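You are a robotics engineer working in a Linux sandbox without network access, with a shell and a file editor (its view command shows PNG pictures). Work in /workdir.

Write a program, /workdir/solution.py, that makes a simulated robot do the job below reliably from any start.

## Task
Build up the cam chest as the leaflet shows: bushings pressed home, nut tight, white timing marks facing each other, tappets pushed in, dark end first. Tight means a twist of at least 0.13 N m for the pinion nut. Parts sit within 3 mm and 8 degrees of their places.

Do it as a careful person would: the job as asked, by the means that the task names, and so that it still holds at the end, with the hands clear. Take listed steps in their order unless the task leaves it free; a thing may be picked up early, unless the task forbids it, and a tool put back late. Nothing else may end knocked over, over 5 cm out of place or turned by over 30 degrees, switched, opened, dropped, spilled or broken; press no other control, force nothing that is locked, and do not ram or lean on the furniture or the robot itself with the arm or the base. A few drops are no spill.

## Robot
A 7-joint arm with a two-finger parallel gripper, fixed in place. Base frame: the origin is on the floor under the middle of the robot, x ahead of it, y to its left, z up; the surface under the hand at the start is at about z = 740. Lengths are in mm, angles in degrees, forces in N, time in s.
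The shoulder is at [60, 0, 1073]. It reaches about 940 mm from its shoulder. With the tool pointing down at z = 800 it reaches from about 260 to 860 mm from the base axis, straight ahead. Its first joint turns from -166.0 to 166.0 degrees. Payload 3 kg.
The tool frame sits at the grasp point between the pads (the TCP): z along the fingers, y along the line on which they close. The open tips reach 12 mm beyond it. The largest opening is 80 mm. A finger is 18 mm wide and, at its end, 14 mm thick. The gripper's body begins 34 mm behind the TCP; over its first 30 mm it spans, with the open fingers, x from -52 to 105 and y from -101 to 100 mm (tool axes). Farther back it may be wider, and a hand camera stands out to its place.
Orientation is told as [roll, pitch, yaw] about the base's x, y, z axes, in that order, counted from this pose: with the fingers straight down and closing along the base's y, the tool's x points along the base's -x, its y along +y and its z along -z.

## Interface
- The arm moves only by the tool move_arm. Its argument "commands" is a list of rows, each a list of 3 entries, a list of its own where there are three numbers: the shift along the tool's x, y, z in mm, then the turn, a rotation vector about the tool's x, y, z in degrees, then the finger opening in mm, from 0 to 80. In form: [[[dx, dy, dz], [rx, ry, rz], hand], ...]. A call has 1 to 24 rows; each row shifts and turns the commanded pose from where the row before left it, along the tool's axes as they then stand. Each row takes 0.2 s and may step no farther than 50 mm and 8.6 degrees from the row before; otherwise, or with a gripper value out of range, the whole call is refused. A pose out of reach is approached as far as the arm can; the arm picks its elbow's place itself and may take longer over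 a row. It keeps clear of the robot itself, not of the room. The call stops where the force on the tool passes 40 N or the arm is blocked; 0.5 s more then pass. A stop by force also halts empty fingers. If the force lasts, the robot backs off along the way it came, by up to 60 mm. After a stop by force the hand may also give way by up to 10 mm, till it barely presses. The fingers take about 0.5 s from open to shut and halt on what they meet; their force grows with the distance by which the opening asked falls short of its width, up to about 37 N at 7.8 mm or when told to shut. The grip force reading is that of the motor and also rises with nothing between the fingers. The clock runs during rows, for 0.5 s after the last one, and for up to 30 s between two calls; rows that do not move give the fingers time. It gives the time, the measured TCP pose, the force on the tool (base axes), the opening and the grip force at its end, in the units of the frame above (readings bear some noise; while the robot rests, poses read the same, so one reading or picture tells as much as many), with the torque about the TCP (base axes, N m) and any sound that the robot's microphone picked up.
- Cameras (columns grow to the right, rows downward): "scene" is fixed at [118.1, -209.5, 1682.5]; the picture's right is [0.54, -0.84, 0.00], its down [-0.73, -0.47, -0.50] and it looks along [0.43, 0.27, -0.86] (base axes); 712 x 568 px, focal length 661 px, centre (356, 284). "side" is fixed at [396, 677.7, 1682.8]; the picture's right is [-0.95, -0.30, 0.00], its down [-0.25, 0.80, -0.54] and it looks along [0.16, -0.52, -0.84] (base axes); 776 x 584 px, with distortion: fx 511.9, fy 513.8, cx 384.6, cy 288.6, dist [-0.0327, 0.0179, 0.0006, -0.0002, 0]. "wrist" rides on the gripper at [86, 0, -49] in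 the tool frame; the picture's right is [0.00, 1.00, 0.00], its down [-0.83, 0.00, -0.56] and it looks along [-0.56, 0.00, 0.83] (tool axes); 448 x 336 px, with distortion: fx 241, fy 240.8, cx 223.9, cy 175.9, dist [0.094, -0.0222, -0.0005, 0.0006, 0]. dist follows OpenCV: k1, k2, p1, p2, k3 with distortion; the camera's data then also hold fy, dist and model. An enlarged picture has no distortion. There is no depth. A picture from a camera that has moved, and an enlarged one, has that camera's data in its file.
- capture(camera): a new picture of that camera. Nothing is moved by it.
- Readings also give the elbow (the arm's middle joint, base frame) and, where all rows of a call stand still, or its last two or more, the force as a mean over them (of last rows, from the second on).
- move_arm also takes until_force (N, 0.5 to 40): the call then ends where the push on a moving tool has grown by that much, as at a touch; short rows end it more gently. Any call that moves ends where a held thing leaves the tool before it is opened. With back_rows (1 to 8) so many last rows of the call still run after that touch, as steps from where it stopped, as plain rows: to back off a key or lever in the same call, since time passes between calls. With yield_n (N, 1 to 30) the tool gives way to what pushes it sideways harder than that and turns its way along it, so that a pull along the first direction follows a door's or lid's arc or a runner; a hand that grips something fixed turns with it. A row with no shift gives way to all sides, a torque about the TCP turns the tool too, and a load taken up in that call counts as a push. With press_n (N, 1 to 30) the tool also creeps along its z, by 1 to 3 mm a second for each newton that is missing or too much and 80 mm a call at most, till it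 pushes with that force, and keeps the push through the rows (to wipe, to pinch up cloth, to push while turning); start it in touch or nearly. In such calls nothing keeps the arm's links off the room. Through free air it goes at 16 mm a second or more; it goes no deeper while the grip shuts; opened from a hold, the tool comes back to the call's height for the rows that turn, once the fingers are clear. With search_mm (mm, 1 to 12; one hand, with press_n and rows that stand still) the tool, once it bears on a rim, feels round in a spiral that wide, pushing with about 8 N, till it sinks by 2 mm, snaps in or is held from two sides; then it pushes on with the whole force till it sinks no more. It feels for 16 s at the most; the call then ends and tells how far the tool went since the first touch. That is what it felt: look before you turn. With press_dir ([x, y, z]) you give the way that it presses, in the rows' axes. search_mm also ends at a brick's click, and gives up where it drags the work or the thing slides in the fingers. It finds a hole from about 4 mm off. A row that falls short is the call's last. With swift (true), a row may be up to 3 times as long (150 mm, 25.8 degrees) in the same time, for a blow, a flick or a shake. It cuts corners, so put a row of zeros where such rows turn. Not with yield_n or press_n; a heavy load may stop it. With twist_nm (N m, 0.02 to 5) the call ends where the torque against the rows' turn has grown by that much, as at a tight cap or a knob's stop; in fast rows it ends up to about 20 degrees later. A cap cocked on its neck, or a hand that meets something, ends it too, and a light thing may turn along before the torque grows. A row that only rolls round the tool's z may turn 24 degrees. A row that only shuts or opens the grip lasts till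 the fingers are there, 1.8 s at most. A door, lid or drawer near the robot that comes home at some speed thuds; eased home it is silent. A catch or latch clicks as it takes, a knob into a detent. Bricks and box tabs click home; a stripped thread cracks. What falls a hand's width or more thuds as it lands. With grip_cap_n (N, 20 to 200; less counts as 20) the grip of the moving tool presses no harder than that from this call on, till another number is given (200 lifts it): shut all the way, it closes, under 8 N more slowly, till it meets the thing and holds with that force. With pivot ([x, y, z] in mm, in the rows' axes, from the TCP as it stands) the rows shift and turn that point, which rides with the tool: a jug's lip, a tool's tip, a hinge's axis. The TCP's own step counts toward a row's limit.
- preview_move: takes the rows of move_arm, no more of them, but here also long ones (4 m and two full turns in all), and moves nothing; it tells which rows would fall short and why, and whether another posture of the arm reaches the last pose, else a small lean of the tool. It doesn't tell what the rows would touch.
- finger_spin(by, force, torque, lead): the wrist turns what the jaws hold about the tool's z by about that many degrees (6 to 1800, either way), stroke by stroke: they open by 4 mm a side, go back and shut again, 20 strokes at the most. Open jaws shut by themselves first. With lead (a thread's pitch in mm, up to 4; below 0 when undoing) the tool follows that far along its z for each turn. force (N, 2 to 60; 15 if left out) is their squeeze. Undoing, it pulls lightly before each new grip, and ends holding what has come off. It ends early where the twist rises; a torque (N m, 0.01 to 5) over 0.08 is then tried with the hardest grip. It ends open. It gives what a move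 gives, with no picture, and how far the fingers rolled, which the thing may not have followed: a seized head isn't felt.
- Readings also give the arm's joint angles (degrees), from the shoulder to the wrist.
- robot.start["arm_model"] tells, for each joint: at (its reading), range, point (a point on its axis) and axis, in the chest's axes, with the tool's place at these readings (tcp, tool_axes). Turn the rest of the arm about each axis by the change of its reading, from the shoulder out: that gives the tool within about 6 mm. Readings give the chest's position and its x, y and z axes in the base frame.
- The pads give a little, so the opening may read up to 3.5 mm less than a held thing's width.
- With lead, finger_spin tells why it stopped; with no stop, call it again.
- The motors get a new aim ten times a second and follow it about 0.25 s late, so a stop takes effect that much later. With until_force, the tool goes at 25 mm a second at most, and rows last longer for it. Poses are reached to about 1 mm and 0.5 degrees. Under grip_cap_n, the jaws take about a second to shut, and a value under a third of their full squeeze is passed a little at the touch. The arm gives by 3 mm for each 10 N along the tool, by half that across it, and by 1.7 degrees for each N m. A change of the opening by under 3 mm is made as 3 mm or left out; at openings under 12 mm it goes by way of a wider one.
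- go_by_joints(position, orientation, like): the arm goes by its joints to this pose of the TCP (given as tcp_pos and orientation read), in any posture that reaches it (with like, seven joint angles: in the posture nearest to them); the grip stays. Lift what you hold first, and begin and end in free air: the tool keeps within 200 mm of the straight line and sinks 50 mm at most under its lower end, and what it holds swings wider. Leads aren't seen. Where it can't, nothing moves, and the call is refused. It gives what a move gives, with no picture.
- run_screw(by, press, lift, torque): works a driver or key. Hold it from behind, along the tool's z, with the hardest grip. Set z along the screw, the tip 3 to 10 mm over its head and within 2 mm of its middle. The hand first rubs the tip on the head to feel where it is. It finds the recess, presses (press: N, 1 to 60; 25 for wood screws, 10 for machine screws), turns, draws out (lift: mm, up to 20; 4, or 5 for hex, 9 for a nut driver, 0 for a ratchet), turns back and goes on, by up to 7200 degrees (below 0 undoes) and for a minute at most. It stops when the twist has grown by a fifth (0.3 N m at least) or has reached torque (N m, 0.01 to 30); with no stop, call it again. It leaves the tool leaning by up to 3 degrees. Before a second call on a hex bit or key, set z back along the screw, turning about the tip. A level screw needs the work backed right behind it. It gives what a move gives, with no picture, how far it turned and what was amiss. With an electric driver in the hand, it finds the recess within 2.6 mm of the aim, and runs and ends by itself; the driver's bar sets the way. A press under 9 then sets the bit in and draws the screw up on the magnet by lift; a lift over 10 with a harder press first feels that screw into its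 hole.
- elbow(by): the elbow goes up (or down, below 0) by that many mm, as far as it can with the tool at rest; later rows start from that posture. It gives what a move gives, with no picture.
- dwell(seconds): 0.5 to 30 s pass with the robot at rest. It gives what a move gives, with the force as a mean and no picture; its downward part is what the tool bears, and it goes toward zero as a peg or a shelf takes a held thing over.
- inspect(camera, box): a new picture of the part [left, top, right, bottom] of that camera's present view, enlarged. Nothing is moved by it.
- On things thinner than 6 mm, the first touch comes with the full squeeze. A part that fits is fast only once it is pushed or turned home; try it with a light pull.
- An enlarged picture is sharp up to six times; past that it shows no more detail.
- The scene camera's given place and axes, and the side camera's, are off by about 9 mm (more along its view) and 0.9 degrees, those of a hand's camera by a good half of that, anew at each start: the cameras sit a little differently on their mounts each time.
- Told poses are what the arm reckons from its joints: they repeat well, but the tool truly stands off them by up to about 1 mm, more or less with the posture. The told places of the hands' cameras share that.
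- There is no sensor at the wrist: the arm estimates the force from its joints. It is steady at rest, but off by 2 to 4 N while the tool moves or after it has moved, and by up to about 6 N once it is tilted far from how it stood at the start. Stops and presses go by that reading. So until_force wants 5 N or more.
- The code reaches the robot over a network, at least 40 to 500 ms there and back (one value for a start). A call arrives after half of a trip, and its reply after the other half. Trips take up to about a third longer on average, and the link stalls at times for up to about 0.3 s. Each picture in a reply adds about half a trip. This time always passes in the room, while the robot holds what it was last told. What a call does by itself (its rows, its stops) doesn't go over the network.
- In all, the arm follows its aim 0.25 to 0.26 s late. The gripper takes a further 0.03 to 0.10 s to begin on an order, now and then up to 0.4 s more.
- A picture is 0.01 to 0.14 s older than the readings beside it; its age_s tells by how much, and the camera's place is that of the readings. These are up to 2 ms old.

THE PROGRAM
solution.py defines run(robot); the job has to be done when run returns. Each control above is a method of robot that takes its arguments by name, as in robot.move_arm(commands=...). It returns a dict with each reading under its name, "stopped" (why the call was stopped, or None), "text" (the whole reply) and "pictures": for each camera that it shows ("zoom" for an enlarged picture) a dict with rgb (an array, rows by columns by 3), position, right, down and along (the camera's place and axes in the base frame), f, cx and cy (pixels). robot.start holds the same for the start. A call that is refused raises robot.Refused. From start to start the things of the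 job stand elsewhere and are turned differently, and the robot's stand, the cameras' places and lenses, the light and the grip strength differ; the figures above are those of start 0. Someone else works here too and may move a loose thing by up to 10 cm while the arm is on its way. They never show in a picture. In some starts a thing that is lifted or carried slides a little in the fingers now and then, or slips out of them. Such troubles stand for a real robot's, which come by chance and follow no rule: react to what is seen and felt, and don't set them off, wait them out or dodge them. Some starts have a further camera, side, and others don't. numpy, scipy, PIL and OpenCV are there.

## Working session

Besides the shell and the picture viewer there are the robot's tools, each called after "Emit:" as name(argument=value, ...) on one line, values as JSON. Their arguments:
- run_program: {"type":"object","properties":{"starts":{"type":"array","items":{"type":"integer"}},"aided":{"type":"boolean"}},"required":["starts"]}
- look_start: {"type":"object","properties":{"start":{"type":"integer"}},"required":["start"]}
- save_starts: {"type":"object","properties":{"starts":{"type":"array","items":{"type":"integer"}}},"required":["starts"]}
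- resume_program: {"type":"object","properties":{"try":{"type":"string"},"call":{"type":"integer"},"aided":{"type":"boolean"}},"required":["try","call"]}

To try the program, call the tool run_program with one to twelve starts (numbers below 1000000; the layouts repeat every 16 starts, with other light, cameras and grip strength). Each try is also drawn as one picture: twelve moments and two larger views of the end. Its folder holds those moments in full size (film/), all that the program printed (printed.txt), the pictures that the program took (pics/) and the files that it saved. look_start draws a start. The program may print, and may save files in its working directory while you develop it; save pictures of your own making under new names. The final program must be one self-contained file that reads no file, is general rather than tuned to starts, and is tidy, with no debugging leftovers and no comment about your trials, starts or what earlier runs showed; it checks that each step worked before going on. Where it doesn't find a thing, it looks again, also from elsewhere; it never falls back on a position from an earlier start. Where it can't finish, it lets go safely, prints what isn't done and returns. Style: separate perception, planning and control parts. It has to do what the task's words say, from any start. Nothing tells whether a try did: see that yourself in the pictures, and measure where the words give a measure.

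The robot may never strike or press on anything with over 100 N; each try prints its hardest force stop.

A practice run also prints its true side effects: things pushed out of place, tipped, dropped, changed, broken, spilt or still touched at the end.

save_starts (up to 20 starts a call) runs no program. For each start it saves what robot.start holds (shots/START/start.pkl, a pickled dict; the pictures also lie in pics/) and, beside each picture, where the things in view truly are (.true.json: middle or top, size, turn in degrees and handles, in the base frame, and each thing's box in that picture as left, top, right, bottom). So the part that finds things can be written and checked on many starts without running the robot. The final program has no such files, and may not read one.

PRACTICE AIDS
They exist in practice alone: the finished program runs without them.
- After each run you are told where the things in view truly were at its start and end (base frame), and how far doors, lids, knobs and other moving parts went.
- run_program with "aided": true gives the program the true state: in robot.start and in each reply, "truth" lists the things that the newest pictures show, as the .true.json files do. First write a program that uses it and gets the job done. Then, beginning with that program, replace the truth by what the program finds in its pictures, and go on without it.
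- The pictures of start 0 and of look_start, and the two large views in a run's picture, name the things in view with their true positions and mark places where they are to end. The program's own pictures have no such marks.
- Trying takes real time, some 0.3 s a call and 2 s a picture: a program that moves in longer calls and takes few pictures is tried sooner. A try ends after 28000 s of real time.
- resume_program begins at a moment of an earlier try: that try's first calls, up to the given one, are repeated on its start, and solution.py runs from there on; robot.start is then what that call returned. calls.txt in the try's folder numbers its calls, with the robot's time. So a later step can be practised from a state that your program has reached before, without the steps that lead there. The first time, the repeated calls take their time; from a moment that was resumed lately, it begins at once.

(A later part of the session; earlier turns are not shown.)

```bash
cd /workdir && cat src/a*.py
```

```text
"""Builds up the cam chest: bushings, worm, pinion, nut, cam gears, shims and tappets.

The file has five parts: geometry, the drawings of the parts, perception, planning and control;
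the job at its end puts them together. Lengths are in mm, angles in degrees, forces in N.
"""
import itertools
from dataclasses import dataclass, field, replace
from functools import cache, cached_property, lru_cache

import cv2
import numpy as np
from scipy import ndimage
from scipy.optimize import least_squares
from scipy.spatial.transform import Rotation

# ======================================================================================
# Geometry
# ======================================================================================

EX, EY, EZ = np.eye(3)
DOWN = np.diag([-1.0, 1.0, -1.0])
DEGREES = np.arange(360.0)


def vec(*values):
    return np.array(values, float)


def norm(v):
    return np.sqrt(np.einsum("...i,...i", v, v))


def unit(v):
    v = np.asarray(v, float)
    return v / np.maximum(norm(v), 1e-12)[..., None]


def wrap(angle, period=360.0):
    return (angle + period / 2) % period - period / 2


def heading(v):
    return float(np.degrees(np.arctan2(v[1], v[0])))


def level(angle):
    """The level unit vector with that heading."""
    a = np.radians(angle)
    return np.stack([np.cos(a), np.sin(a), np.zeros_like(a)], -1)


def angle_between(a, b):
    return float(np.degrees(np.arccos(np.clip(unit(a) @ unit(b), -1, 1))))


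def turn(rotvec):
    """The matrix of a rotation vector in degrees."""
    return cv2.Rodrigues(np.radians(np.asarray(rotvec, float)))[0]


def turn_of(matrix):
    return Rotation.from_matrix(matrix).as_rotvec(degrees=True)


def yawed(angle):
    return turn(angle * EZ)


def swing(a, b):
    """The smallest rotation that takes direction a to direction b."""
    axis = np.cross(a, b)
    if norm(axis) < 1e-9:
        axis = np.cross(a, EX if abs(a[0]) < 0.9 else EY)
    return turn(unit(axis) * angle_between(a, b))


class Pose:
    """A place p and axes R (as columns)."""

    def __init__(self, p=(0, 0, 0), R=np.eye(3)):
        self.p, self.R = np.array(p, float), np.array(R, float)

    def __matmul__(self, other):
        if isinstance(other, Pose):
            return Pose(self @ other.p, self.R @ other.R)
        return np.asarray(other, float) @ self.R.T + self.p

    def inverse(self):
        return Pose(-self.p @ self.R, self.R.T)

    def local(self, points):
        return (np.asarray(points, float) - self.p) @ self.R

    def shifted(self, by):
        return Pose(self.p + by, self.R)

    def raised(self, by):
        return self.shifted(by * EZ)

    def turned(self, rotation, about):
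        return Pose(about + rotation @ (self.p - about), rotation @ self.R)

    def towards(self, other, share):
        return Pose(self.p + share * (other.p - self.p),
                    self.R @ turn(share * turn_of(self.R.T @ other.R)))

    @property
    def axis(self):
        return self.R[:, 2]

    @property
    def yaw(self):
        return heading(swing(self.axis, EZ) @ self.R[:, 0])


def hand_down(place, yaw):
    """The tool's pose with the fingers straight down."""
    return Pose(place, yawed(yaw) @ DOWN)


class Kinematics:
    """The arm's joints, for choosing poses that it reaches with its elbow up."""

    STRETCHED = 38.0

    def __init__(self, start):
        model = start["arm_model"]
        chest = Pose(start["chest position"], np.array(start["chest axes"]).T)
        self.at = np.array(model["at"], float)
        self.low, self.high = np.array(model["range"], float).T
        self.points = chest @ model["point"]
        self.axes = unit(np.array(model["axis"]) @ chest.R.T)
        self.tool = chest @ Pose(model["tcp"], Rotation.from_matrix(np.array(model["tool_axes"]).T).as_matrix())
        self.shoulder, self.wrist = self.points[0], self.tool.local(self.points[5])
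        self.span = norm(self.forward(vec(0, 0, 0, self.STRETCHED, 0, 0, 0))[1][5] - self.shoulder)

    def forward(self, joints):
        """The tool's pose, and a point and the direction of each joint's axis."""
        R, p = np.eye(3), np.zeros(3)
        points, axes = np.empty((7, 3)), np.empty((7, 3))
        for i, change in enumerate(joints - self.at):
            points[i], axes[i] = R @ self.points[i] + p, R @ self.axes[i]
            R = R @ turn(self.axes[i] * change)
            p = points[i] - R @ self.points[i]
        return Pose(p, R) @ self.tool, points, axes

    def is_too_far(self, pose):
        """Whether the wrist would be out of reach, however the last joint were turned."""
        shoulder = pose.local(self.shoulder)
        return np.hypot(norm(shoulder[:2]) - norm(self.wrist[:2]), shoulder[2] - self.wrist[2]) > self.span

    def solve(self, pose, seed=None):
        """Joint angles for a pose: the nearest to a seed, else with the elbow up. None if out of reach."""
        pull = vec(0, 0, 0.5, 0, 0.05, 0, 0) if seed is None else np.zeros(7)
        if seed is None:
            bearing = heading(pose.p - 200 * pose.axis - self.shoulder)
            roll = heading(swing(pose.axis, -EZ) @ -pose.R[:, 0])
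            seed = vec(bearing, 20, 0, 115, 0, 45, bearing - roll)
        joints = np.array(seed, float)
        for count in range(24):
            now, points, axes = self.forward(joints)
            error = np.r_[(pose.p - now.p) / 300, cv2.Rodrigues(pose.R @ now.R.T)[0].ravel()]
            if norm(error) < 3e-4:
                middle = (self.low + self.high) / 2
                return middle + wrap(joints - middle)
            J = np.c_[np.cross(axes, now.p - points) / 300, axes].T
            wish = -np.radians(joints) * pull * (count < 8)
            step = np.degrees(wish + J.T @ np.linalg.solve(J @ J.T + 1e-4 * np.eye(6), error - J @ wish))
            joints += step * min(1.0, 25 / np.abs(step).max())
        return None

    def margin(self, joints):
        """Degrees left to the nearest joint stop or to a stretched elbow."""
        if joints is None:
            return -np.inf
        return min((joints - self.low).min(), (self.high - joints).min(), joints[3] - self.STRETCHED)
```

```bash
cd /workdir && cat src/b*.py
```

```text
# ======================================================================================
# Drawings: the measures of the chest and the parts, and the edges that a camera sees of them
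# ======================================================================================

def ring(centre, radius, ex=EX, ey=EY, spacing=1.5):
    """Points and tangents along a circle, as an array (n, 2, 3)."""
    count = max(12, int(2 * np.pi * radius / spacing))
    a = ((np.arange(count) + 0.5) * 2 * np.pi / count)[:, None]
    return np.stack([centre + radius * (np.cos(a) * ex + np.sin(a) * ey), np.cos(a) * ey - np.sin(a) * ex], 1)


def stroke(a, b, spacing=1.5):
    """Points and tangents along a straight edge."""
    a, b = np.asarray(a, float), np.asarray(b, float)
    count = max(2, int(norm(b - a) / spacing))
    share = ((np.arange(count) + 1) / (count + 1))[:, None]
    return np.array([a, unit(b - a)]) + share[:, None] * (b - a, (0, 0, 0))


def polygon(corners, spacing=1.5):
    return np.vstack([stroke(corners[i - 1], corners[i], spacing) for i in range(len(corners))])


def placed(edges, pose):
    return (edges.reshape(-1, 3) @ pose.R.T).reshape(-1, 2, 3) + (pose.p, (0, 0, 0))


def sight_lines(frame, points, eye):
    """The points and the ways from them to the eye in some frame, as two arrays (3, n)."""
    start = frame.R.T @ (points - frame.p).T
    return start, frame.local(eye)[:, None] + 1e-9 - start


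class Box:
    """A solid box between two corners, given in some frame."""

    def __init__(self, low, high, frame=Pose()):
        low, high = np.array(low, float), np.array(high, float)
        self.frame, self.half = frame @ Pose((low + high) / 2), np.abs(high - low) / 2

    def moved(self, pose):
        return Box(-self.half, self.half, pose @ self.frame)

    def as_prism(self):
        """A frame, half the sides of a box, and how far its upright sides are rounded outward."""
        return self.frame, self.half, 0.0

    def distance(self, points):
        over = np.abs(self.frame.local(points)) - self.half
        return norm(np.maximum(over, 0)) + np.minimum(over.max(-1), 0)

    def hides(self, points, eye, grow=0.0):
        """Which points the box hides from the eye."""
        start, way = sight_lines(self.frame, points, eye)
        half = self.half[:, None] + grow
        a, b = (-half - start) / way, (half - start) / way
        enter, leave = np.minimum(a, b).max(0), np.maximum(a, b).min(0)
        return (enter < leave) & (leave > 0) & (enter < 1)

    def skin(self, spacing):
        """Points all over the box's faces."""
        steps = [np.linspace(-h, h, int(np.ceil(2 * h / spacing)) + 1) for h in self.half]
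        grid = np.stack(np.meshgrid(*steps), -1).reshape(-1, 3)
        return self.frame @ grid[(np.abs(grid) > self.half - 1e-6).any(1)]


class Tube:
    """A cylinder round the z axis of some frame. It can be seen through its bore, but not reached through."""

    def __init__(self, radius, low, high, bore=0.0, frame=Pose()):
        self.radius, self.low, self.high, self.bore, self.frame = radius, low, high, bore, frame

    def moved(self, pose):
        return Tube(self.radius, self.low, self.high, self.bore, pose @ self.frame)

    def as_prism(self):
        return self.frame @ Pose((self.low + self.high) / 2 * EZ), (self.high - self.low) / 2 * EZ, self.radius

    def distance(self, points):
        local = self.frame.local(points)
        out = norm(local[..., :2]) - self.radius
        over = np.maximum(self.low - local[..., 2], local[..., 2] - self.high)
        return np.hypot(np.maximum(out, 0), np.maximum(over, 0)) + np.minimum(np.maximum(out, over), 0)

    def hides(self, points, eye, grow=0.0):
        (x, y, z), (dx, dy, dz) = sight_lines(self.frame, points, eye)
        a, b = (self.low - grow - z) / dz, (self.high + grow - z) / dz
        enter, leave = np.maximum(np.minimum(a, b), 0), np.minimum(np.maximum(a, b), 1)
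        nearest = np.minimum(np.maximum(-(x * dx + y * dy) / (dx * dx + dy * dy), enter), leave)
        shares = np.array([nearest, enter, leave])
        radii = np.sqrt((x + shares * dx) ** 2 + (y + shares * dy) ** 2)
        return (enter < leave) & (radii[0] < self.radius + grow) & (radii.max(0) > self.bore - grow)

    def skin(self, spacing):
        levels = np.linspace(self.low, self.high, int(np.ceil((self.high - self.low) / spacing)) + 1)
        return self.frame @ np.vstack([ring(z * EZ, self.radius, spacing=spacing)[:, 0] for z in levels])


class Obstacles:
    """Boxes and tubes, stacked for measuring many distances at once."""

    def __init__(self, solids):
        frames, self.halves, self.radii = zip(*(solid.as_prism() for solid in solids))
        self.places, self.axes = np.array([f.p for f in frames]), np.array([f.R for f in frames])
        self.halves, self.radii = np.array(self.halves), np.array(self.radii)

    def distances(self, points, chosen=slice(None)):
        """An array (solids, points)."""
        over = (np.abs((points - self.places[chosen, None]) @ self.axes[chosen]) - self.halves[chosen, None]).clip(0)
        return np.hypot((np.hypot(over[..., 0], over[..., 1]) - self.radii[chosen, None]).clip(0), over[..., 2])

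    def gaps(self, points, within=40):
        """The gaps between a cloud of points and the solids near it."""
        middle = points.mean(0, keepdims=True)
        near = self.distances(middle)[:, 0] < norm(points - middle).max() + within
        return self.distances(points, near).min(1)


def unhidden(edges, eye, solids, grow=0.0):
    hidden = np.zeros(len(edges), bool)
    for solid in solids:
        hidden |= solid.hides(edges[:, 0], eye, grow)
    return edges[~hidden]


def rectangle(low, high, height, spacing=1.5):
    return polygon([(low[0], low[1], height), (high[0], low[1], height),
                    (high[0], high[1], height), (low[0], high[1], height)], spacing)


def around(edges, angles):
    """Copies of the edges, turned about z."""
    return np.vstack([placed(edges, Pose(R=yawed(angle))) for angle in angles])


class Chest:
    """The cam chest. Its frame lies on the bench between the two middle bores, x towards the leaflet."""

    FLOOR, WALL_TOP, BLOCK_TOP, PLATE_TOP = 40.0, 66.5, 75.05, 12.6
    GUIDE_HEIGHT, GUIDE_INNER, GUIDE_OUTER = 56.9, 36.0, 60.0
    SEATS = {
        "red": Pose((21.32, 79.31, 0), yawed(-22.5)),
        "yellow": Pose((0, 27.85, 0), yawed(-22.5)),
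        "green": Pose((0, -27.85, 0), yawed(22.5)),
        "blue": Pose((21.32, -79.31, 0), yawed(22.5)),
    }
    SHAFT = vec(41.36, 20.57, 0)
    SPACE = Box((-70, -140, FLOOR - 3), (110, 140, 150))
    BOSSES = [(21.32, -137.2), (68.25, -113.35), (103.35, 20.55), (68.25, 113.35), (21.32, 137.2)]
    WALL = [(-12, -123), (10, -133), (36, -131), (57, -120), (72, -98), (99, 9), (98, 35), (69, 106), (55, 122),
            (35, 132), (10, 133), (-12, 123)]

    def __init__(self):
        self.patches = {name: seat @ vec(-48, 0, self.BLOCK_TOP) for name, seat in self.SEATS.items()}
        self.solids = [Box((-self.GUIDE_OUTER, -24 * side, 0), (-self.GUIDE_INNER, 80 * side, self.BLOCK_TOP),
                           self.SEATS[name]) for name, side in (("yellow", 1), ("green", -1))]
        for a, b in itertools.pairwise(np.array(self.WALL, float)):
            frame = Pose((*a, 0), yawed(heading(b - a)))
            self.solids.append(Box((-1, -5, 0), (norm(b - a) + 1, 4, self.WALL_TOP), frame))
        self.solids += [Tube(7, 0, self.WALL_TOP, frame=Pose((x, y, 0))) for x, y in self.BOSSES]
        self.solids += [tube.moved(Pose(self.SHAFT)) for tube in SHAFT.solids]
        self.screens = [*self.solids, Box((-20, -110, 0), (60, 110, self.FLOOR - 1.5))]
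        self.solids += [Box((-75, -149, 0), (115, 149, self.PLATE_TOP)), Box((-58, -40, 0), (85, 40, self.FLOOR)),
                        Box((-20, -110, 0), (60, 110, self.FLOOR))]
        self.solids += [Tube(7, 0, 17.5, frame=Pose((x, y, 0))) for x in (-62, 103) for y in (-137, 137)]
        patch = rectangle((-55, -7), (-41, 7), self.BLOCK_TOP)
        self.middle = vec(0, 0, 0)
        self.lines = np.vstack([placed(patch, seat) for seat in self.SEATS.values()]
                               + [ring(vec(x, y, self.WALL_TOP), 2.45, spacing=0.5) for x, y in self.BOSSES])

    def edges(self, eye):
        return np.vstack([self.lines, ring(self.SHAFT + SHAFT.length * EZ, 2.95, spacing=0.5)])


@dataclass(eq=False)
class Kind:
    """A sort of part. All are round: z runs along the axis, up from the end that goes in first.

    A part that is fitted and timed has the chest's x and y axes. Rings, flanks and details are its edges; face is the
    radius and height of a ring that shows its colour. Rests: the tilts with which it can be put down, the best first.
    Odd tilts: further ones with which it may be found.
    """

    name: str
    solids: list
    rings: list
    flanks: list
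    face: tuple
    details: np.ndarray = field(default_factory=lambda: np.zeros((0, 2, 3)))
    spins: tuple = (0,)
    rests: tuple = (0,)
    odd_tilts: tuple = ()
    colour: str = ""
    marks: tuple = ()
    mark_radii: tuple = ()
    reversible: bool = False

    def __post_init__(self):
        self.length = max(tube.high for tube in self.solids)
        self.radius = max(tube.radius for tube in self.solids)
        self.middle, self.tilts = self.length / 2 * EZ, self.rests + self.odd_tilts
        self.lines = np.vstack([self.details] + [ring(z * EZ, radius) for radius, z in self.rings])

    def edges(self, eye):
        """The edges and outlines that can be seen from there."""
        lines = [self.lines]
        for radius, low, high in self.flanks:
            aside = np.degrees(np.arccos(min(1.0, radius / (norm(eye[:2]) + 1e-9))))
            if angle_between(eye - self.middle, EZ * np.sign(eye[2])) > 20:
                feet = radius * level(heading(eye) + vec(aside, -aside))
                lines += [stroke(foot + low * EZ, foot + high * EZ) for foot in feet]
        return unhidden(np.vstack(lines), eye, self.solids, -0.15)

    def lowest(self, R):
        """The height of the part's lowest point over its origin when it has these axes."""
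        return min(z * R[2, 2] - tube.radius * norm(R[:2, 2]) for tube in self.solids for z in (tube.low, tube.high))


class Pinion(Kind):
    """Its teeth are too dark to show more than their outline."""

    PITCH = 360 / 11
    TEETH = around(np.vstack([stroke((16.15, 0, 0), (16.15, 0, 10))]
                             + [stroke((12, 2.05 * side, 5 + 3.9 * end), (16.15, 0.15 * side, 5 + 4.7 * end), 1.1)
                                for side in (1, -1) for end in (1, -1)]), 170 + PITCH * np.arange(11))

    def edges(self, eye):
        points = self.TEETH[:, 0]
        x, y, z = (points + unit(eye - points) * np.sinh(np.linspace(-2.6, 2.6, 32))[:, None, None] * 4).T
        rim = np.interp(np.abs(wrap(np.degrees(np.arctan2(y, x)) - 170, self.PITCH)), (0, 3.5, 11), (15.8, 14.6, 10.2))
        return np.vstack([super().edges(eye), self.TEETH[~((np.hypot(x, y) < rim) & (np.abs(z - 5) < 4.2)).any(1)]])


@dataclass(eq=False)
class Thing:
    """A part or a fixture, where it is, and how well the pictures bear that out."""

    kind: object
    pose: Pose
    support: float = 1.0

    @property
    def middle(self):
        return self.pose @ self.kind.middle

    @property
    def solids(self):
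        return [solid.moved(self.pose) for solid in self.kind.solids]

    def ways_round(self):
        """The part and, if its ends are alike, the same part counted from its other end; the more upright first."""
        reversed_part = replace(self, pose=self.pose @ Pose(self.kind.length * EZ, turn(180 * EX)))
        return sorted([self, reversed_part], key=lambda way: -way.pose.axis[2]) if self.kind.reversible else [self]


def cam_gear(colour, marks):
    return Kind(f"{colour} cam gear",
                solids=[Tube(7.15, 0, 17), Tube(12.5, 17, 35), Tube(24.3, 40, 50), Tube(29.5, 42, 47),
                        Tube(8.05, 50, 70.1), Tube(6.9, 70.1, 72.1)],
                rings=[(5.4, 0), (7.15, 1.5), (10.75, 17.1), (24.2, 40.1),
                       (24.2, 49.9), (19.52, 50), (8.02, 50), (8.02, 70), (6.16, 72.05)],
                flanks=[(7.15, 1.5, 17), (8.05, 50, 70)], face=(13, 50),
                details=around(rectangle((15.5, -2.15), (24.87, 2.15), 50.27), marks),
                rests=(0, 60), odd_tilts=(35, 135, 85), colour=colour, marks=marks, mark_radii=(17, 18.5, 21, 23))


SHAFT = Kind("shaft", solids=[Tube(7, 0, 78.5), Tube(4, 78.5, 92.3), Tube(2.95, 92.3, 94.4)],
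             rings=[(2.95, 94.4)], flanks=[(4, 82, 92)], face=(2, 94.4),
             details=polygon([(4.9, -5.05, 40), (4.9, 5.05, 40), (4.9, 5.05, 78.6), (4.9, -5.05, 78.6)]))
GEARS = {"yellow": cam_gear("yellow", (-90, -10, 67.5)), "red": cam_gear("red", (-112.5,)),
         "green": cam_gear("green", (90, -67.5)), "blue": cam_gear("blue", (112.5,))}
BUSHING = Kind("bushing",
               solids=[Tube(9.85, 0, 11.6, 7.28), Tube(12.85, 11.6, 18.65, 7.28), Tube(12.85, 18.65, 20, 8.44)],
               rings=[(7.28, 0), (9.8, 0.9), (12.85, 11.65), (12.8, 20), (8.44, 20), (7.28, 18.65)],
               flanks=[(9.85, 0.9, 11.6), (12.85, 11.6, 20)], face=(10.7, 20),
               rests=(0, 78), odd_tilts=(180, 30, 150), colour="bronze")
WORM = Kind("worm", solids=[Tube(11.9, 0, 31, 8.4), Tube(13.2, 7, 24, 8.4)],
            rings=[(8.33, 0.1), (11.85, 0.1), (11.85, 30.9), (8.33, 30.9), (7.37, 29.8), (7.37, 1.2)],
            flanks=[(11.9, 0, 5), (11.9, 26, 31)], face=(10.1, 31),
            rests=(0, 90), odd_tilts=(22, 68), colour="steel", reversible=True)
PINION = Pinion("pinion", solids=[Tube(10.4, 0, 10, 7.5), Tube(16, 1.5, 8.5, 7.5)], rings=[(10.41, 0), (10.41, 10)],
                flanks=[], face=(9, 10),
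                details=np.vstack([around(rectangle((7.94, -1.13), (15.73, 1.13), 10.2, 1.0), [170]),
                                   *(stroke((4.8, -5.8, z), (4.8, 5.8, z)) for z in (0, 10)),
                                   [edge for z in (0, 10) for edge in ring(z * EZ, 7.53) if edge[0, 0] < 4.8]]),
                spins=(0, 11, 22), rests=(0, 90), odd_tilts=(180, 25, 155), colour="steel",
                marks=(170,), mark_radii=(9, 11, 13, 14.5))
NUT = Kind("nut", solids=[Tube(8.2, 0, 11, 4.7), Tube(9.45, 5, 6, 8.2)], rings=[(4.76, 0), (4.76, 11)], flanks=[],
           face=(6.5, 11), details=np.vstack([polygon(9.45 * level(np.arange(6) * 60.0) + z * EZ) for z in (0, 11)]),
           spins=(0, 15, 30, 45), rests=(0, 90), odd_tilts=(30, 60), colour="steel", reversible=True)
SHIM = Kind("shim", solids=[Tube(13.39, 0, 3, 9.1)], rings=[(13.36, 0), (9.06, 0), (13.36, 3), (9.06, 3)], flanks=[],
            face=(11.2, 3), odd_tilts=(20, 45, 70), colour="brass", reversible=True)
TAPPET = Kind("tappet", solids=[Tube(7.5, 0, 8.7), Tube(9.75, 8.7, 66)],
              rings=[(7.5, 1.9), (9.65, 8.9), (9.7, 50), (9.7, 53), (9.62, 65)],
              flanks=[(7.5, 2, 8), (9.75, 8.7, 65)], face=(5, 66), rests=(90,), odd_tilts=(70, 110))


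class Fixture:
    """Something on the bench that must be left alone. Its outlines are level; its slots hold parts of one kind."""

    def __init__(self, name, solids, outlines, more=(), load=None, slots=()):
        self.name, self.solids, self.outlines, self.load, self.slots = name, solids, outlines, load, slots
        self.lines, self.middle = np.vstack([*outlines, *more]), vec(0, 0, 0)

    def edges(self, eye):
        return np.vstack([self.lines, *(placed(self.load.edges(slot.local(eye)), slot) for slot in self.slots)])


def tray(name, size, pegs=(), holes=(), rests=(), outlines=(), **load):
    corner, height = vec(*size[:2]) / 2, size[2]
    solids = [Box((*-corner, 0), (*corner, height)), *rests]
    solids += [Tube(radius, 0, top, frame=Pose((0, y, 0))) for y, radius, top in pegs]
    plate = np.vstack([rectangle(-corner, corner, height, 3)] + [ring(vec(x, y, height), 7.6) for x, y in holes])
    peg_tops = [ring(vec(0, y, top), radius, spacing=0.7) for y, radius, top in pegs]
    return Fixture(name, solids, [plate, *outlines], peg_tops, **load)


def leaflet():
    card = Pose((0, 0, 4.3), turn(28.4 * EY))
    sides = [placed(stroke((0, y, 0), (0, y, 200), 3), card) for y in (-210, 210)]
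    return Fixture("leaflet", [Box((0, -211, -4), (6, 211, 300), card), Box((0, -211, 0), (160, 211, 6))],
                   [placed(stroke((0, -210, 0), (0, 210, 0), 3), card)], sides)


ROW = (-69, -23, 23, 69)
LEAFLET = leaflet()
TRAYS = [
    tray("tappet tray", (70, 190, 7.8),
         rests=[Box((x - 4, y - 9, 0), (x + 4, y + 9, 22)) for x in (-20, 20) for y in ROW],
         outlines=[np.vstack([rectangle((-33, y - 9.7), (24.3, y + 9.7), 27, 3) for y in ROW])],
         load=TAPPET, slots=[Pose((33, y, 27), turn(-90 * EY)) for y in ROW]),
    tray("shim tray", (45, 190, 7.8), rests=[Box((-13, y - 9, 0), (13, y + 9, 15.7)) for y in ROW],
         outlines=[np.vstack([ring(vec(0, y, 19), 13.4, spacing=2) for y in ROW])],
         load=SHIM, slots=[Pose((0, y, 15.7)) for y in ROW]),
    tray("gear tray", (140, 150, 21.8), holes=itertools.product((-40, 40), (-45, 45))),
    tray("bushing tray", (50, 190, 7.8), pegs=[(y, 4.3, 15) for y in ROW]),
    tray("worm tray", (50, 190, 7.8), pegs=[(65, 3.4, 19), (0, 2.3, 15)]),
]
NEEDED = {**dict.fromkeys(GEARS.values(), 1), BUSHING: 4, WORM: 1, NUT: 1, PINION: 1, SHIM: 4, TAPPET: 4}

USUAL_CAMERA = Pose((86, 0, -48.7), np.array([[0, 1, 0], [-0.8268, 0, -0.5625], [-0.5625, 0, 0.8268]]).T)
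FINGER_TIP = 12.0
HAND_BODY = [Box((-18, -101, -64), (18, 101, -34)), Box((-32, -103, -104), (32, 103, -64)),
             Box((-52, -18, -86), (-28, 18, -46)), Box((32, -14, -104), (100, 14, -68)),
             Box((-15, -13, -33), (15, 13, -4), USUAL_CAMERA)]


def finger_boxes(opening):
    """The two fingers in the tool's frame: each is thin at its end and thicker at its root."""
    half = opening / 2
    return [box for side in (1, -1) for box in (
        Box((-9, side * half, -7), (9, side * (half + 14.5), FINGER_TIP)),
        Box((-10, side * half, -14), (10, side * (half + 19.5), -7)),
        Box((-10.5, side * (half + 5), -34), (10.5, side * (half + 26), -14)))]
```

```bash
cd /workdir && sed -n 1,300p src/d*.py
```

```text
# ======================================================================================
# Planning
# ======================================================================================

@dataclass(frozen=True)
class Grip:
    """How a sort of part is taken: across its axis at some height on it, or else by its two ends.

    Bites: how far the tips may reach past that point, best first. Leans: the angles between hand and axis with which
    it can be fitted. Sides: the headings that it offers, if not all. Slack: the tilt from which it rights itself when
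    it is put down. Play: how much wider the jaws open. Skew: how far they are out of square with it till they shut.
    Aside: how far it is off the middle of the pads.
    """

    height: float
    width: float
    bites: tuple
    leans: tuple = (0,)
    sides: tuple = ()
    slack: float = 0.0
    play: float = 8.0
    endwise: bool = False
    skew: float = 0.0
    aside: float = 0.0

    @property
    def opening(self):
        return self.width + self.play

    @property
    def point(self):
        return self.height * EZ

    def tool_on(self, part, side, lean, bite):
        """The tool's pose for this grip. A leaning hand takes a low part with its lower corner."""
        R = part.pose.R @ yawed(side) @ turn(self.skew * EX) @ turn(lean * (EX if self.endwise else EY)) @ DOWN
        height = (part.pose.R @ self.point)[2] - part.kind.lowest(part.pose.R)
        aside = self.aside or -np.clip(10 * R[2, 0] / height, -1, 1) * (9 - 0.75 * height) * (height < 8)
        return Pose(part.pose @ self.point - R @ (aside, 0, FINGER_TIP - bite), R)

    def makeshift(self, skew, aside):
        """A narrower version of the grip, for getting a part out of a tight spot."""
        return replace(self, skew=skew, aside=aside, play=5 + abs(skew) / 3, bites=(7, 4, 2, 0.5, -0.4))

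    def clamped(self, hold):
        """A part's pose in the tool's frame once the pads have centred it and squared it up."""
        contact, squared = hold @ self.point, unit(hold.axis * ((0, 1, 0) if self.endwise else (1, 0, 1)))
        return hold.turned(swing(hold.axis, squared), contact).shifted(-contact * EY)


GRIPS = {
    BUSHING: [Grip(15.6, 24.8, (9, 6, 4, 2.5, 0.5), slack=26), Grip(10, 19.5, (6, 2), slack=15, endwise=True)],
    WORM: [Grip(23, 25, (6, 4), slack=15), Grip(15.5, 30.5, (6, 2), slack=15, endwise=True)],
    PINION: [Grip(5, 30.5, (3.3, 2, 0.7), sides=tuple(80 + np.arange(22) * 180 / 11), slack=20),
             Grip(5, 9.5, (6, 2), slack=15, endwise=True)],
    NUT: [Grip(5.5, 16.6, (3.7, 2.5, 1), sides=tuple(range(0, 360, 15)), slack=20),
          Grip(5.5, 10.5, (5, 2), slack=15, endwise=True)],
    SHIM: [Grip(1.5, 25.3, (4, 0.5, -0.3), sides=tuple(range(0, 360, 10)), slack=25, play=6.7)],
    TAPPET: [Grip(37.5, 18.5, (9.7, 8, 5.5), leans=(90, -90)), Grip(18, 18.5, (8, 4)), Grip(58, 18.5, (8, 4))],
    **dict.fromkeys(GEARS.values(), [Grip(63, 15.5, (9.5, 7, 5), leans=(0, 20, -20, 30, -30, 40, -40)),
                                     Grip(7, 14, (7, 4)), Grip(45, 56, (9, 5))]),
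}
MAKESHIFTS = [(0, 0), (0, 6), (0, -6), (12, 0), (-12, 0), (24, 0), (-24, 0)]


@dataclass
class Move:
    """Take a part with the tool at some pose and bring it to a target: its place, or a rest with some tilt."""

    part: Thing
    grip: Grip
    tool: Pose
    target: Pose = None
    tilt: float = None

    @property
    def hold(self):
        return self.tool.inverse() @ self.part.pose

    @property
    def bite(self):
        return FINGER_TIP - (self.hold @ self.grip.point)[2]

    @property
    def standoff(self):
        """The pose from which the fingers go in over the part. They stay clear of it on their way down to there."""
        own, fingers = Obstacles(self.part.solids), finger_points(self.grip.opening)
        for back in (28, 36, 44):
            pose = self.tool.shifted(-back * self.tool.axis)
            if all(own.distances(pose.raised(up) @ fingers).min() > 7 for up in (0, 8, 16)):
                break
        return pose

    @property
    def final(self):
        return self.tilt is None


@dataclass
class Drag:
    """Press on a part with the tool at some pose and slide it along a way, given as shifts from its place."""

    part: Thing
    tool: Pose
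    way: np.ndarray
    final = False


def first(options):
    """The first option that isn't None, if any."""
    return next(filter(None, options), None)


def cheapest(options):
    """The possible ones of some (cost, option) pairs, cheapest first."""
    return sorted((option for option in options if option[0] < np.inf), key=lambda option: option[0])


@cache
def finger_points(opening):
    return np.vstack([box.skin(4) for box in finger_boxes(opening)])


PAD_POINTS = Box((-8, 0, -6), (8, 0, FINGER_TIP - 1)).skin(2)
BODY_POINTS = np.vstack([box.skin(spacing) for box, spacing in zip(HAND_BODY, (8, 16, 10, 14, 11))])


def eye_at(eye, yaw, pitch):
    """The tool's pose that puts the hand camera at that place."""
    R = yawed(yaw) @ turn(pitch * EY) @ DOWN
    return Pose(eye - R @ USUAL_CAMERA.p, R)


def looking_at(point, distance, yaw, pitch):
    pose = eye_at(point, yaw, pitch)
    return pose.shifted(-distance * pose.R @ USUAL_CAMERA.axis)


class Planner:
    """Chooses holds, places to put things down and routes that keep the hand and the arm clear of the scene."""

    HOVER, LEEWAYS = 200, (6, 3)

    def __init__(self, kinematics, scene):
        self.kinematics, self.scene = kinematics, scene
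        self.tried, self.leeway = [], self.LEEWAYS[0]

    def hover(self, tool, height=HOVER):
        """That pose lifted to a height over the bench; by default to where a held part clears all that is on it."""
        return tool.raised(max(0, self.scene.bench + height - tool.p[2]))

    def bearing(self, place):
        return heading(place - self.kinematics.shoulder)

    def lookouts(self):
        """High poses from which to look for the chest, beginning where it is thought to be."""
        first = self.bearing(self.scene.chest.pose.p)
        middle = vec(*self.kinematics.shoulder[:2], self.scene.bench + 380)
        return [eye_at(middle + out * level(first + aside), first + aside, 12)
                for out in (400, 330) for aside in (0, -25, 25, -50, 50)]

    def chest_stations(self):
        chest = self.scene.chest.pose
        return [looking_at(chest @ vec(10, 0, 60), distance, chest.yaw + yaw, pitch)
                for yaw, pitch, distance in ((0, 30, 300), (-80, 0, 240), (0, 0, 200),
                                             (90, 0, 240), (170, 0, 220), (160, 28, 300))]

    def survey_stations(self):
        """Poses that show the whole bench. For its far half the hand turns so that the camera is outermost."""
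        chest, stations = self.scene.chest.pose, []
        for far, places in ((True, (0, 170, 320, 460)), (False, (490, 340, 170, 0, -170, -340, -490)),
                            (True, (-460, -320, -170))):
            for eye in chest @ [(90 if far else -130, y, 340) for y in places]:
                bearing = self.bearing(eye)
                eye -= level(bearing) * max(0, norm((eye - self.kinematics.shoulder)[:2]) - (800 if far else 560))
                stations.append(eye_at(eye, bearing + 180, 30) if far else eye_at(eye, (bearing + chest.yaw) / 2, 24))
        return stations

    def nooks(self):
        """Places in the chest and on the trays where a lost part is easily overlooked."""
        return ([self.scene.chest.pose @ vec(20, y, 60) for y in (0, -90, 90)],
                [tray.pose @ vec(0, y, 25) for tray in self.scene.fixtures if tray.kind in TRAYS for y in (-50, 50)])

    def stations_round(self, place, distance):
        """Poses with a clear view of a place, each from a side as unlike the earlier ones as can be."""
        obstacles = Obstacles(self.scene.solids())
        screens = [solid for solid in self.scene.screens() if solid.distance(place) > 5]
        stations = [looking_at(place, distance + more, self.bearing(place) + yaw, pitch)
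                    for yaw in range(-90, 200, 30) for pitch, more in ((0, 30), (15, 0), (34, 0), (55, 30))]
        stations = [station for _, station in cheapest((self.cost(pose, 80, obstacles), pose) for pose in stations)
                    if not any(solid.hides(place[None], station @ USUAL_CAMERA.p)[0] for solid in screens)]
        sights = []

        def novelty(pose):
            return min([45] + [angle_between(pose.R @ USUAL_CAMERA.axis, sight) for sight in sights])

        while stations:
            station = max(stations, key=novelty)
            stations.remove(station)
            sights.append(station.R @ USUAL_CAMERA.axis)
            yield station

    def arm_gap(self, joints, obstacles):
        """The least room round the hand's neck, the wrist and the forearm."""
        tool, points, _ = self.kinematics.forward(joints)
        balls = np.vstack([tool @ np.outer((-130, -170, -215), EZ), np.linspace(points[4], points[3], 5)])
        room = np.minimum(obstacles.distances(balls).min(0), balls[:, 2] - self.scene.bench)
        return (room - (50, 52, 65, 95, 90, 80, 80, 90)).min()

    def can_rise(self, tool, above):
        """Whether the overhanging leaflet leaves room to go straight up from a pose to the posture above it."""
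        if not self.scene.cards():
            return True
        cards, top = Obstacles(self.scene.cards()), self.hover(tool)
        return (all((cards.gaps(tool.towards(top, share) @ BODY_POINTS) > 8 + 6 * share).all()
                    for share in (1, 0.75, 0.5, 0.25))
                and self.arm_gap(above, cards) > 2)

    def cost(self, tool, opening, obstacles):
        """How awkward a pose of the hand is: infinite where it would touch something or is out of reach."""
        if tool.axis[2] > -0.4 or self.kinematics.is_too_far(tool):
            return np.inf
        fingers, body = tool @ finger_points(opening), tool @ BODY_POINTS
        if fingers[:, 2].min() < self.scene.bench + 0.7 or body[:, 2].min() < self.scene.bench + 6:
            return np.inf
        finger_gaps = obstacles.gaps(fingers) - 1
        if (finger_gaps < 0).any() or ((body_gaps := obstacles.gaps(body) - self.leeway) < 0).any():
            return np.inf
        above = self.kinematics.solve(self.hover(tool))
        joints = self.kinematics.solve(tool, above)
        margin = min(self.kinematics.margin(above), self.kinematics.margin(joints)) - 3
        if margin < 0 or (arm_gap := self.arm_gap(joints, obstacles)) < 0 or not self.can_rise(tool, above):
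            return np.inf
        tight = np.exp(-np.r_[finger_gaps / 3, body_gaps / 8, arm_gap / 20, margin / 10]).sum()
        return tight + angle_between(tool.axis, -EZ) / 30

    def repeat_cost(self, tool):
        """What counts against a pose with which a part has been tried before."""
        repeats = sum(norm(tool.p - tried.p) < 8 and norm(turn_of(tool.R.T @ tried.R)) < 14 for tried in self.tried)
        return 2 * repeats if repeats < 2 else np.inf

    def pick_cost(self, move, obstacles):
        """Like `cost`, but the way in and the shutting fingers have to be clear too."""
        grip, tool = move.grip, move.tool
        cost = self.cost(tool, grip.opening, obstacles)
        if cost == np.inf or (obstacles.gaps(tool @ finger_points(grip.width)) < 0.2).any():
            return np.inf
        own, hand = Obstacles(move.part.solids), tool @ np.vstack([finger_points(grip.opening), BODY_POINTS])
        if any(own.distances(hand - back * tool.axis).min() < 1.2 for back in (0, 6, 14)):
            return np.inf
        if any(own.distances(tool @ (PAD_POINTS + side * grip.width * EY)).min() > 0.8 for side in (0.5, -0.5)):
            return np.inf
        return cost + 0.2 * self.cost(move.standoff, grip.opening, obstacles) + self.repeat_cost(tool)

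    def picks(self, part, grip, leans, obstacles, every_side=False):
        """The costs and ways to pick a part up with these leans, best first."""
        found = []
        for lean in leans:
            sides = [side for side in grip.sides or heading(part.pose.R[2]) + np.arange(0, 360, 10)
                     if grip.tool_on(part, side, lean, 0).axis[2] < -0.4]
            for rank, bite in enumerate(grip.bites):
                moves = [Move(part, grip, grip.tool_on(part, side, lean, bite)) for side in sides]
                extra = 1.5 * rank + abs(lean) / 60
                options = cheapest((self.pick_cost(move, obstacles) + extra, move) for move in moves)
                found += options if every_side else options[:1]
        return cheapest(found)

    def best_goal(self, step, hold, grip, obstacles, shortfalls=(0,)):
        """The best goal of a step for a part in this hold, as little short of it as need be, or None."""
        for shortfall in shortfalls:
            goals = [goal.shifted(shortfall * goal.axis) for goal in step.goals]
            costs = (self.cost(goal.shifted(goal.axis) @ hold.inverse(), grip.opening, obstacles) for goal in goals)
            if options := cheapest(zip(costs, goals)):
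                return options[0][1]
        return None

    def free_spots(self, obstacles, count=3):
        """Roomy places that are easy to reach, away from the bench's edges."""
        grid = np.array(list(itertools.product(range(-190, 151, 20), range(-330, 431, 20), [0])))
        spots = self.scene.chest.pose @ grid
        inland = np.minimum(grid[:, :2] - Scene.LOW, Scene.HIGH - grid[:, :2]).min(1)
        reach = norm((spots - self.kinematics.shoulder)[:, :2])
        room = obstacles.distances(spots + 10 * EZ).min(0)
        worth = room.clip(0, 100) + 0.5 * inland.clip(0, 170) - 0.3 * (np.abs(reach - 520) - 90).clip(0)
        found = []
        for _ in range(count):
            found.append(spots[worth.argmax()])
            worth[norm(spots - found[-1]) < 90] = -np.inf
        return found

    def put_downs(self, move, tilt, spots, obstacles):
        """The costs and ways to end a move on one of the spots, so that the part settles with that tilt."""
        kind, grip, hold = move.part.kind, move.grip, move.hold
        pitches = sorted(range(-60, 61), key=abs)
        misses = [abs(angle_between(turn(pitch * EY) @ DOWN @ hold.axis, EZ) - tilt) for pitch in pitches]
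        options = {first((pitch, miss) for pitch, miss in zip(pitches, misses) if miss <= 0.6 + share * grip.slack)
                   for share in (0, 0.4, 0.7, 1)} - {None}
        found = []
```

```bash
cd /workdir && sed -n 300,548p src/d*.py
```

```text
        found = []
        for (pitch, miss), spot, yaw in itertools.product(options, spots, range(0, 360, 30)):
            R = yawed(yaw) @ turn(pitch * EY) @ DOWN @ hold.R
            target = Pose(spot - R @ kind.middle * (1, 1, 0) + (0.5 - kind.lowest(R)) * EZ, R)
            cost = self.cost(target @ hold.inverse(), grip.opening, obstacles) + miss / 12
            found.append((cost, replace(move, target=target, tilt=tilt)))
        return cheapest(found)

    def resting_place(self, move):
        """Where a part that can't be fitted after all is put: on a free spot, or else back where it was."""
        obstacles = Obstacles(self.scene.solids())
        spots = self.free_spots(obstacles)
        shifts = (shift for tilt in move.part.kind.tilts for _, shift in self.put_downs(move, tilt, spots, obstacles))
        return next((shift.target for shift in shifts), move.part.pose.raised(0.5))

    def upright(self, place, opening, tool):
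        """A clear pose at a place with the fingers straight down, turned as much like the tool as can be."""
        obstacles = Obstacles(self.scene.solids())
        yaws = sorted(range(-180, 180, 20), key=abs)
        poses = [Pose(place, yawed(yaw) @ swing(tool.axis, -EZ) @ tool.R) for yaw in yaws]
        return next((pose for pose in poses if self.cost(pose, opening, obstacles) < np.inf), poses[0])

    def fitting(self, part, step, obstacles):
        """A move that takes a part straight to its place in a step, or None."""
        grip = GRIPS[part.kind][0]
        for lean in grip.leans if step else ():
            for _, move in self.picks(part.ways_round()[0], grip, [lean], obstacles, every_side=len(step.spins) == 1):
                if goal := self.best_goal(step, move.hold, grip, obstacles):
                    return replace(move, target=goal)
        return None

    def way_out(self, part, obstacles):
        """The shortest way on which a part can slide to where it can be gripped, as shifts from its place, or None."""
        kind, skin = part.kind, np.vstack([solid.skin(4) for solid in part.solids])
        tilt = min((*kind.rests, 180), key=lambda rest: abs(rest - angle_between(part.pose.axis, EZ)))
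        lying, core = settled(kind, part.pose.raised(0.5), tilt), skin + 0.08 * (part.middle - skin) + 1.5 * EZ
        core = np.vstack([part.middle + EZ, core[obstacles.distances(core).min(0) > 2]])
        ways, seen = [[(0, 0, 0)]], {(0, 0, 0)}
        for way in ways:
            (x, y, _), slid = way[-1], Thing(kind, lying.shifted(way[-1]))
            if (len(way) > 3 and (x + y) % 8 == 0 and obstacles.gaps(slid.pose @ part.pose.local(skin) + EZ, 1).all()
                    and self.picks(slid, GRIPS[kind][0], vec(0, 30, -30) - tilt, obstacles)):
                return np.array([*way[:-2:2], way[-1]], float)
            for shift in itertools.product((x, x - 4, x + 4), (y, y - 4, y + 4), [0]):
                if shift not in seen and len(way) < 40 and obstacles.gaps(core + shift, 1).all():
                    ways.append([*way, shift])
                seen.add(shift)
        return None

    def dragging(self, part, obstacles):
        """A move that slides a part as far along its way out as the hand can follow, or None.

        The hand's tilt, its yaw and the spot on which its lowest corner bears are drawn by lot and then improved.
        """
        way, lot = self.way_out(part, obstacles), np.random.default_rng(0)
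        if way is None:
            return None
        top = vec(*part.middle[:2], part.pose.p[2] - part.kind.lowest(-part.pose.R))

        def rated(choice):
            R = turn(55 * vec(*choice[:2], 0)) @ yawed(180 * choice[2]) @ DOWN
            tips, aside = finger_points(0) @ R.T, vec(*choice[3:], 0) / max(1, norm(choice[3:]))
            tool = Pose(top + part.kind.face[0] * aside - tips[tips[:, 2].argmin()], R)
            costs = (self.cost(tool.shifted(shift), 0, obstacles) for shift in way)
            costs = list(itertools.takewhile(np.isfinite, costs))
            cost = max(costs, default=np.inf) + 4 * norm(aside) + self.repeat_cost(tool) - 30 * len(costs) / len(way)
            return cost, choice, Drag(part, tool, way[:len(costs)])

        drawn = (option for option in map(rated, lot.uniform(-1, 1, (15000, 5))) if option[0] < np.inf)
        options = cheapest(itertools.islice(drawn, 20))
        for count in range(300 if options else 0):
            _, choice, _ = options[count % min(4, len(options))]
            options = cheapest([*options, rated(choice + lot.normal(0, (0.07, 0.07, 0.03, 0.2, 0.2)))])
        return next((drag for _, _, drag in options if len(drag.way) > 1), None)

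    def shifts(self, part, grip, tilts, obstacles):
        """Moves that take a part with that grip and put it on a free spot with one of these tilts, best first."""
        leans = (90, -90) if grip.endwise else range(-180, 180, 15 if grip.skew else 5)
        spots = self.free_spots(obstacles)
        picks = cheapest(pick for way in part.ways_round() for pick in self.picks(way, grip, leans, obstacles))
        for tilt in tilts:
            options = ([(cost + more, shift) for more, shift in self.put_downs(move, tilt, spots, obstacles)]
                       for cost, move in picks)
            yield from (move for _, move in cheapest(sum(itertools.islice(filter(None, options), 5), [])))

    def fetching(self, part, makeshifts, obstacles):
        """A move that brings a part to a free spot anyhow, or None."""
        grips = (grip.makeshift(skew, aside) for skew, aside in makeshifts for grip in GRIPS[part.kind])
        tilts = (angle_between(part.pose.axis, EZ), *part.kind.rests)
        return first(move for grip in grips for move in self.shifts(part, grip, tilts, obstacles))

    def staging(self, part, step, obstacles):
        """A move that puts a part on a free spot, so that it is nearer to being fitted in a step, or None."""
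        kind, grips = part.kind, GRIPS[part.kind]

        def standing_up(thing):
            return first(self.shifts(thing, grips[0], kind.rests[:1], obstacles))

        def laying_down(thing):
            moves = (itertools.islice(self.shifts(thing, grip, kind.rests[-1:], obstacles), 8) for grip in grips)
            for move in itertools.chain.from_iterable(moves):
                laid = Thing(kind, settled(kind, move.target, move.tilt))
                if step and self.fitting(laid, step, obstacles) or standing_up(laid):
                    return move
            return None

        topples = grips[0].slack == 0 and part.pose.axis[2] < 0.9
        ways = (laying_down, standing_up) if topples else (standing_up, laying_down)
        return first(way(part) for way in ways) or self.fetching(part, MAKESHIFTS[:1], obstacles)

    def moves(self, step):
        """Moves for a step, from the plainest to the most awkward, or None for each that is impossible.

        What has fallen into the chest comes first.
        """
        def all_but(*parts):
            return Obstacles(self.scene.solids(but=parts))

        def making_room(count):
            for part in parts:
                near = sorted(self.scene.loose, key=lambda other: norm(other.middle - part.middle))[1:4]
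                for others in itertools.combinations(near, count):
                    if norm(others[-1].middle - part.middle) < 170 and self.staging(part, step, all_but(part, *others)):
                        yield from (self.staging(other, None, all_but(other)) for other in others)

        fallen = list(filter(self.scene.is_in_chest, self.scene.loose))
        yield from (self.staging(part, None, all_but(part)) for part in fallen if part.kind is not step.kind)
        parts = [part for part in fallen if part.kind is step.kind] or self.scene.loose_ones(step.kind)
        parts.sort(key=lambda part: norm(part.middle - self.kinematics.shoulder))
        yield from (self.fitting(part, step, all_but(part)) for part in parts)
        yield from (self.staging(part, step, all_but(part)) for part in parts)
        yield from making_room(1)
        yield from (self.dragging(part, all_but(part)) for part in parts)
        yield from (self.fetching(part, MAKESHIFTS[1:], all_but(part)) for part in parts)
        yield from making_room(2)

    def plan(self, step):
        """The next move for a step, or None. As a last resort the hand passes closer and failed picks are repeated."""
        for leeway in self.LEEWAYS:
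            self.leeway = leeway
            if move := first(self.moves(step)):
                return move
            self.tried.clear()
        return None

    def is_clear(self, start, end, opening, load, obstacles, room=12):
        """Whether the joints can go straight from one posture to another, with that much room round the hand."""
        points = np.vstack([finger_points(opening)[::3], BODY_POINTS[::3], *load])
        way = norm(self.kinematics.forward(end)[0].p - self.kinematics.forward(start)[0].p)
        for joints in np.linspace(end, start, 2 + int(np.abs(end - start).max() / 8 + way / 20))[:-1]:
            hand = self.kinematics.forward(joints)[0] @ points
            if ((obstacles.gaps(hand) < room).any() or hand[:, 2].min() < self.scene.bench + 45 + room
                    or self.arm_gap(joints, obstacles) < 0):
                return False
        return True

    def low_way(self, joints, start, goal, opening, load):
        """The lowest poses by way of which a load can be carried from over a start to over a goal.

        Where the leaflet is in the way, the hand first draws back from it.
        """
        obstacles, kinematics = Obstacles(self.scene.solids()), self.kinematics

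        def way(outset, arrival, back):
            top = self.hover(start, outset)
            stops = [top.shifted(-back * self.scene.chest.pose.R[:, 0])] if back else []
            return [top, *stops, self.hover(goal, arrival)]

        def will_do(poses):
            postures = [kinematics.solve(poses[0], joints), *map(kinematics.solve, poses[1:])]
            return (min(map(kinematics.margin, postures)) > 1
                    and all(self.is_clear(a, b, opening, load, obstacles, 15) for a, b in itertools.pairwise(postures)))

        heights = range(80, self.HOVER, 15)
        for back, arrival in itertools.product((0, 70, 140), heights):
            if will_do(way(arrival, arrival, back)):
                return next(filter(will_do, (way(outset, arrival, back) for outset in heights)))
        return way(self.HOVER, self.HOVER, 0)

    def route(self, joints, goal, opening, load=()):
        """Poses with their postures by way of which the arm gets to a goal, or None."""
        obstacles = Obstacles(self.scene.solids())

        def drawn_in(pose):
            out = (pose.p - self.kinematics.shoulder) * (1, 1, 0)
            place = pose.p - out + unit(out) * np.clip(norm(out), 400, 500)
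            return Pose((*place[:2], self.scene.bench + 330), swing(pose.axis, -EZ) @ pose.R)

        here = self.kinematics.forward(joints)[0]
        for stops in ([], [drawn_in(goal)], [drawn_in(here)], [drawn_in(here), drawn_in(goal)],
                      [here.raised(150), drawn_in(goal)], [drawn_in(here), goal.raised(150)]):
            postures = [joints] + [self.kinematics.solve(pose) for pose in (*stops, goal)]
            if (all(self.kinematics.margin(posture) > 1 for posture in postures[1:])
                    and all(self.is_clear(a, b, opening, load, obstacles) for a, b in itertools.pairwise(postures))):
                return list(zip((*stops, goal), postures[1:]))
        return None


def settled(kind, pose, tilt):
    """Where a part that is let go of just over the bench comes to rest with that tilt."""
    R = swing(pose.axis, yawed(heading(pose.axis)) @ turn(tilt * EY) @ EZ) @ pose.R
    return Pose(pose.p, R).raised(kind.lowest(pose.R) - 0.5 - kind.lowest(R))


@dataclass
class Step:
    """One part to be fitted: its home, how far it slides into it, and how far short of home it is let go of."""

    name: str
    kind: Kind
    home: Pose
    stroke: float
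    short: float = 0.0
    spins: tuple = tuple(range(0, 360, 10))

    @property
    def goals(self):
        return [self.home @ Pose(self.short * EZ, yawed(spin)) for spin in self.spins]

    def mouth(self, goal):
        """The pose just outside the part's place from which it slides to a goal."""
        return goal.shifted((self.stroke - self.short + 3) * goal.axis)

    def is_home(self, part):
        """Whether a part that is lined up with its place is all the way in, and turned rightly if it has marks."""
        return (part is not None and -4 < self.home.local(part.pose.p)[2] < 2.5
                and (not self.kind.marks or norm(turn_of(self.home.R.T @ part.pose.R)) < 7))


def leaflet_steps(chest):
    """The job in the leaflet's order, for a chest at that pose."""
    def over(place, height):
        return chest @ Pose(place + height * EZ)

    seats, shaft = Chest.SEATS, Chest.SHAFT
    guide = Pose((-10.6, 0, Chest.GUIDE_HEIGHT), turn(-90 * EY))
    return [*(Step(f"{name} bushing", BUSHING, over(seat.p, 28.6), 11.4, short=0.8) for name, seat in seats.items()),
            Step("worm", WORM, over(shaft, 40), 55),
            Step("pinion", PINION, over(shaft, 71), 24, spins=(0,)),
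            Step("nut", NUT, over(shaft, 81), 14, short=8.5),
            *(Step(gear.name, gear, over(seats[name].p, 31), 17.6, spins=(0,)) for name, gear in GEARS.items()),
            *(Step(f"{name} shim", SHIM, over(seat.p, 81), 22.5, short=5) for name, seat in seats.items()),
            *(Step(f"{name} tappet", TAPPET, chest @ seat @ guide, 50, short=25) for name, seat in seats.items())]


NUT_LEAD, NUT_TORQUE = 1.25, 0.2
NUDGES = [Pose(aside * level(way), yawed(spin)) for aside, way, spin in (
    (0, 0, 0), (0, 0, 4), (0, 0, -4), (0.8, 0, 0), (0.8, 180, 0), (0.8, 90, 2), (0.8, 270, -2), (0, 0, 8), (0, 0, -8),
    *((1.6, way, 0) for way in range(30, 360, 60)))]
```

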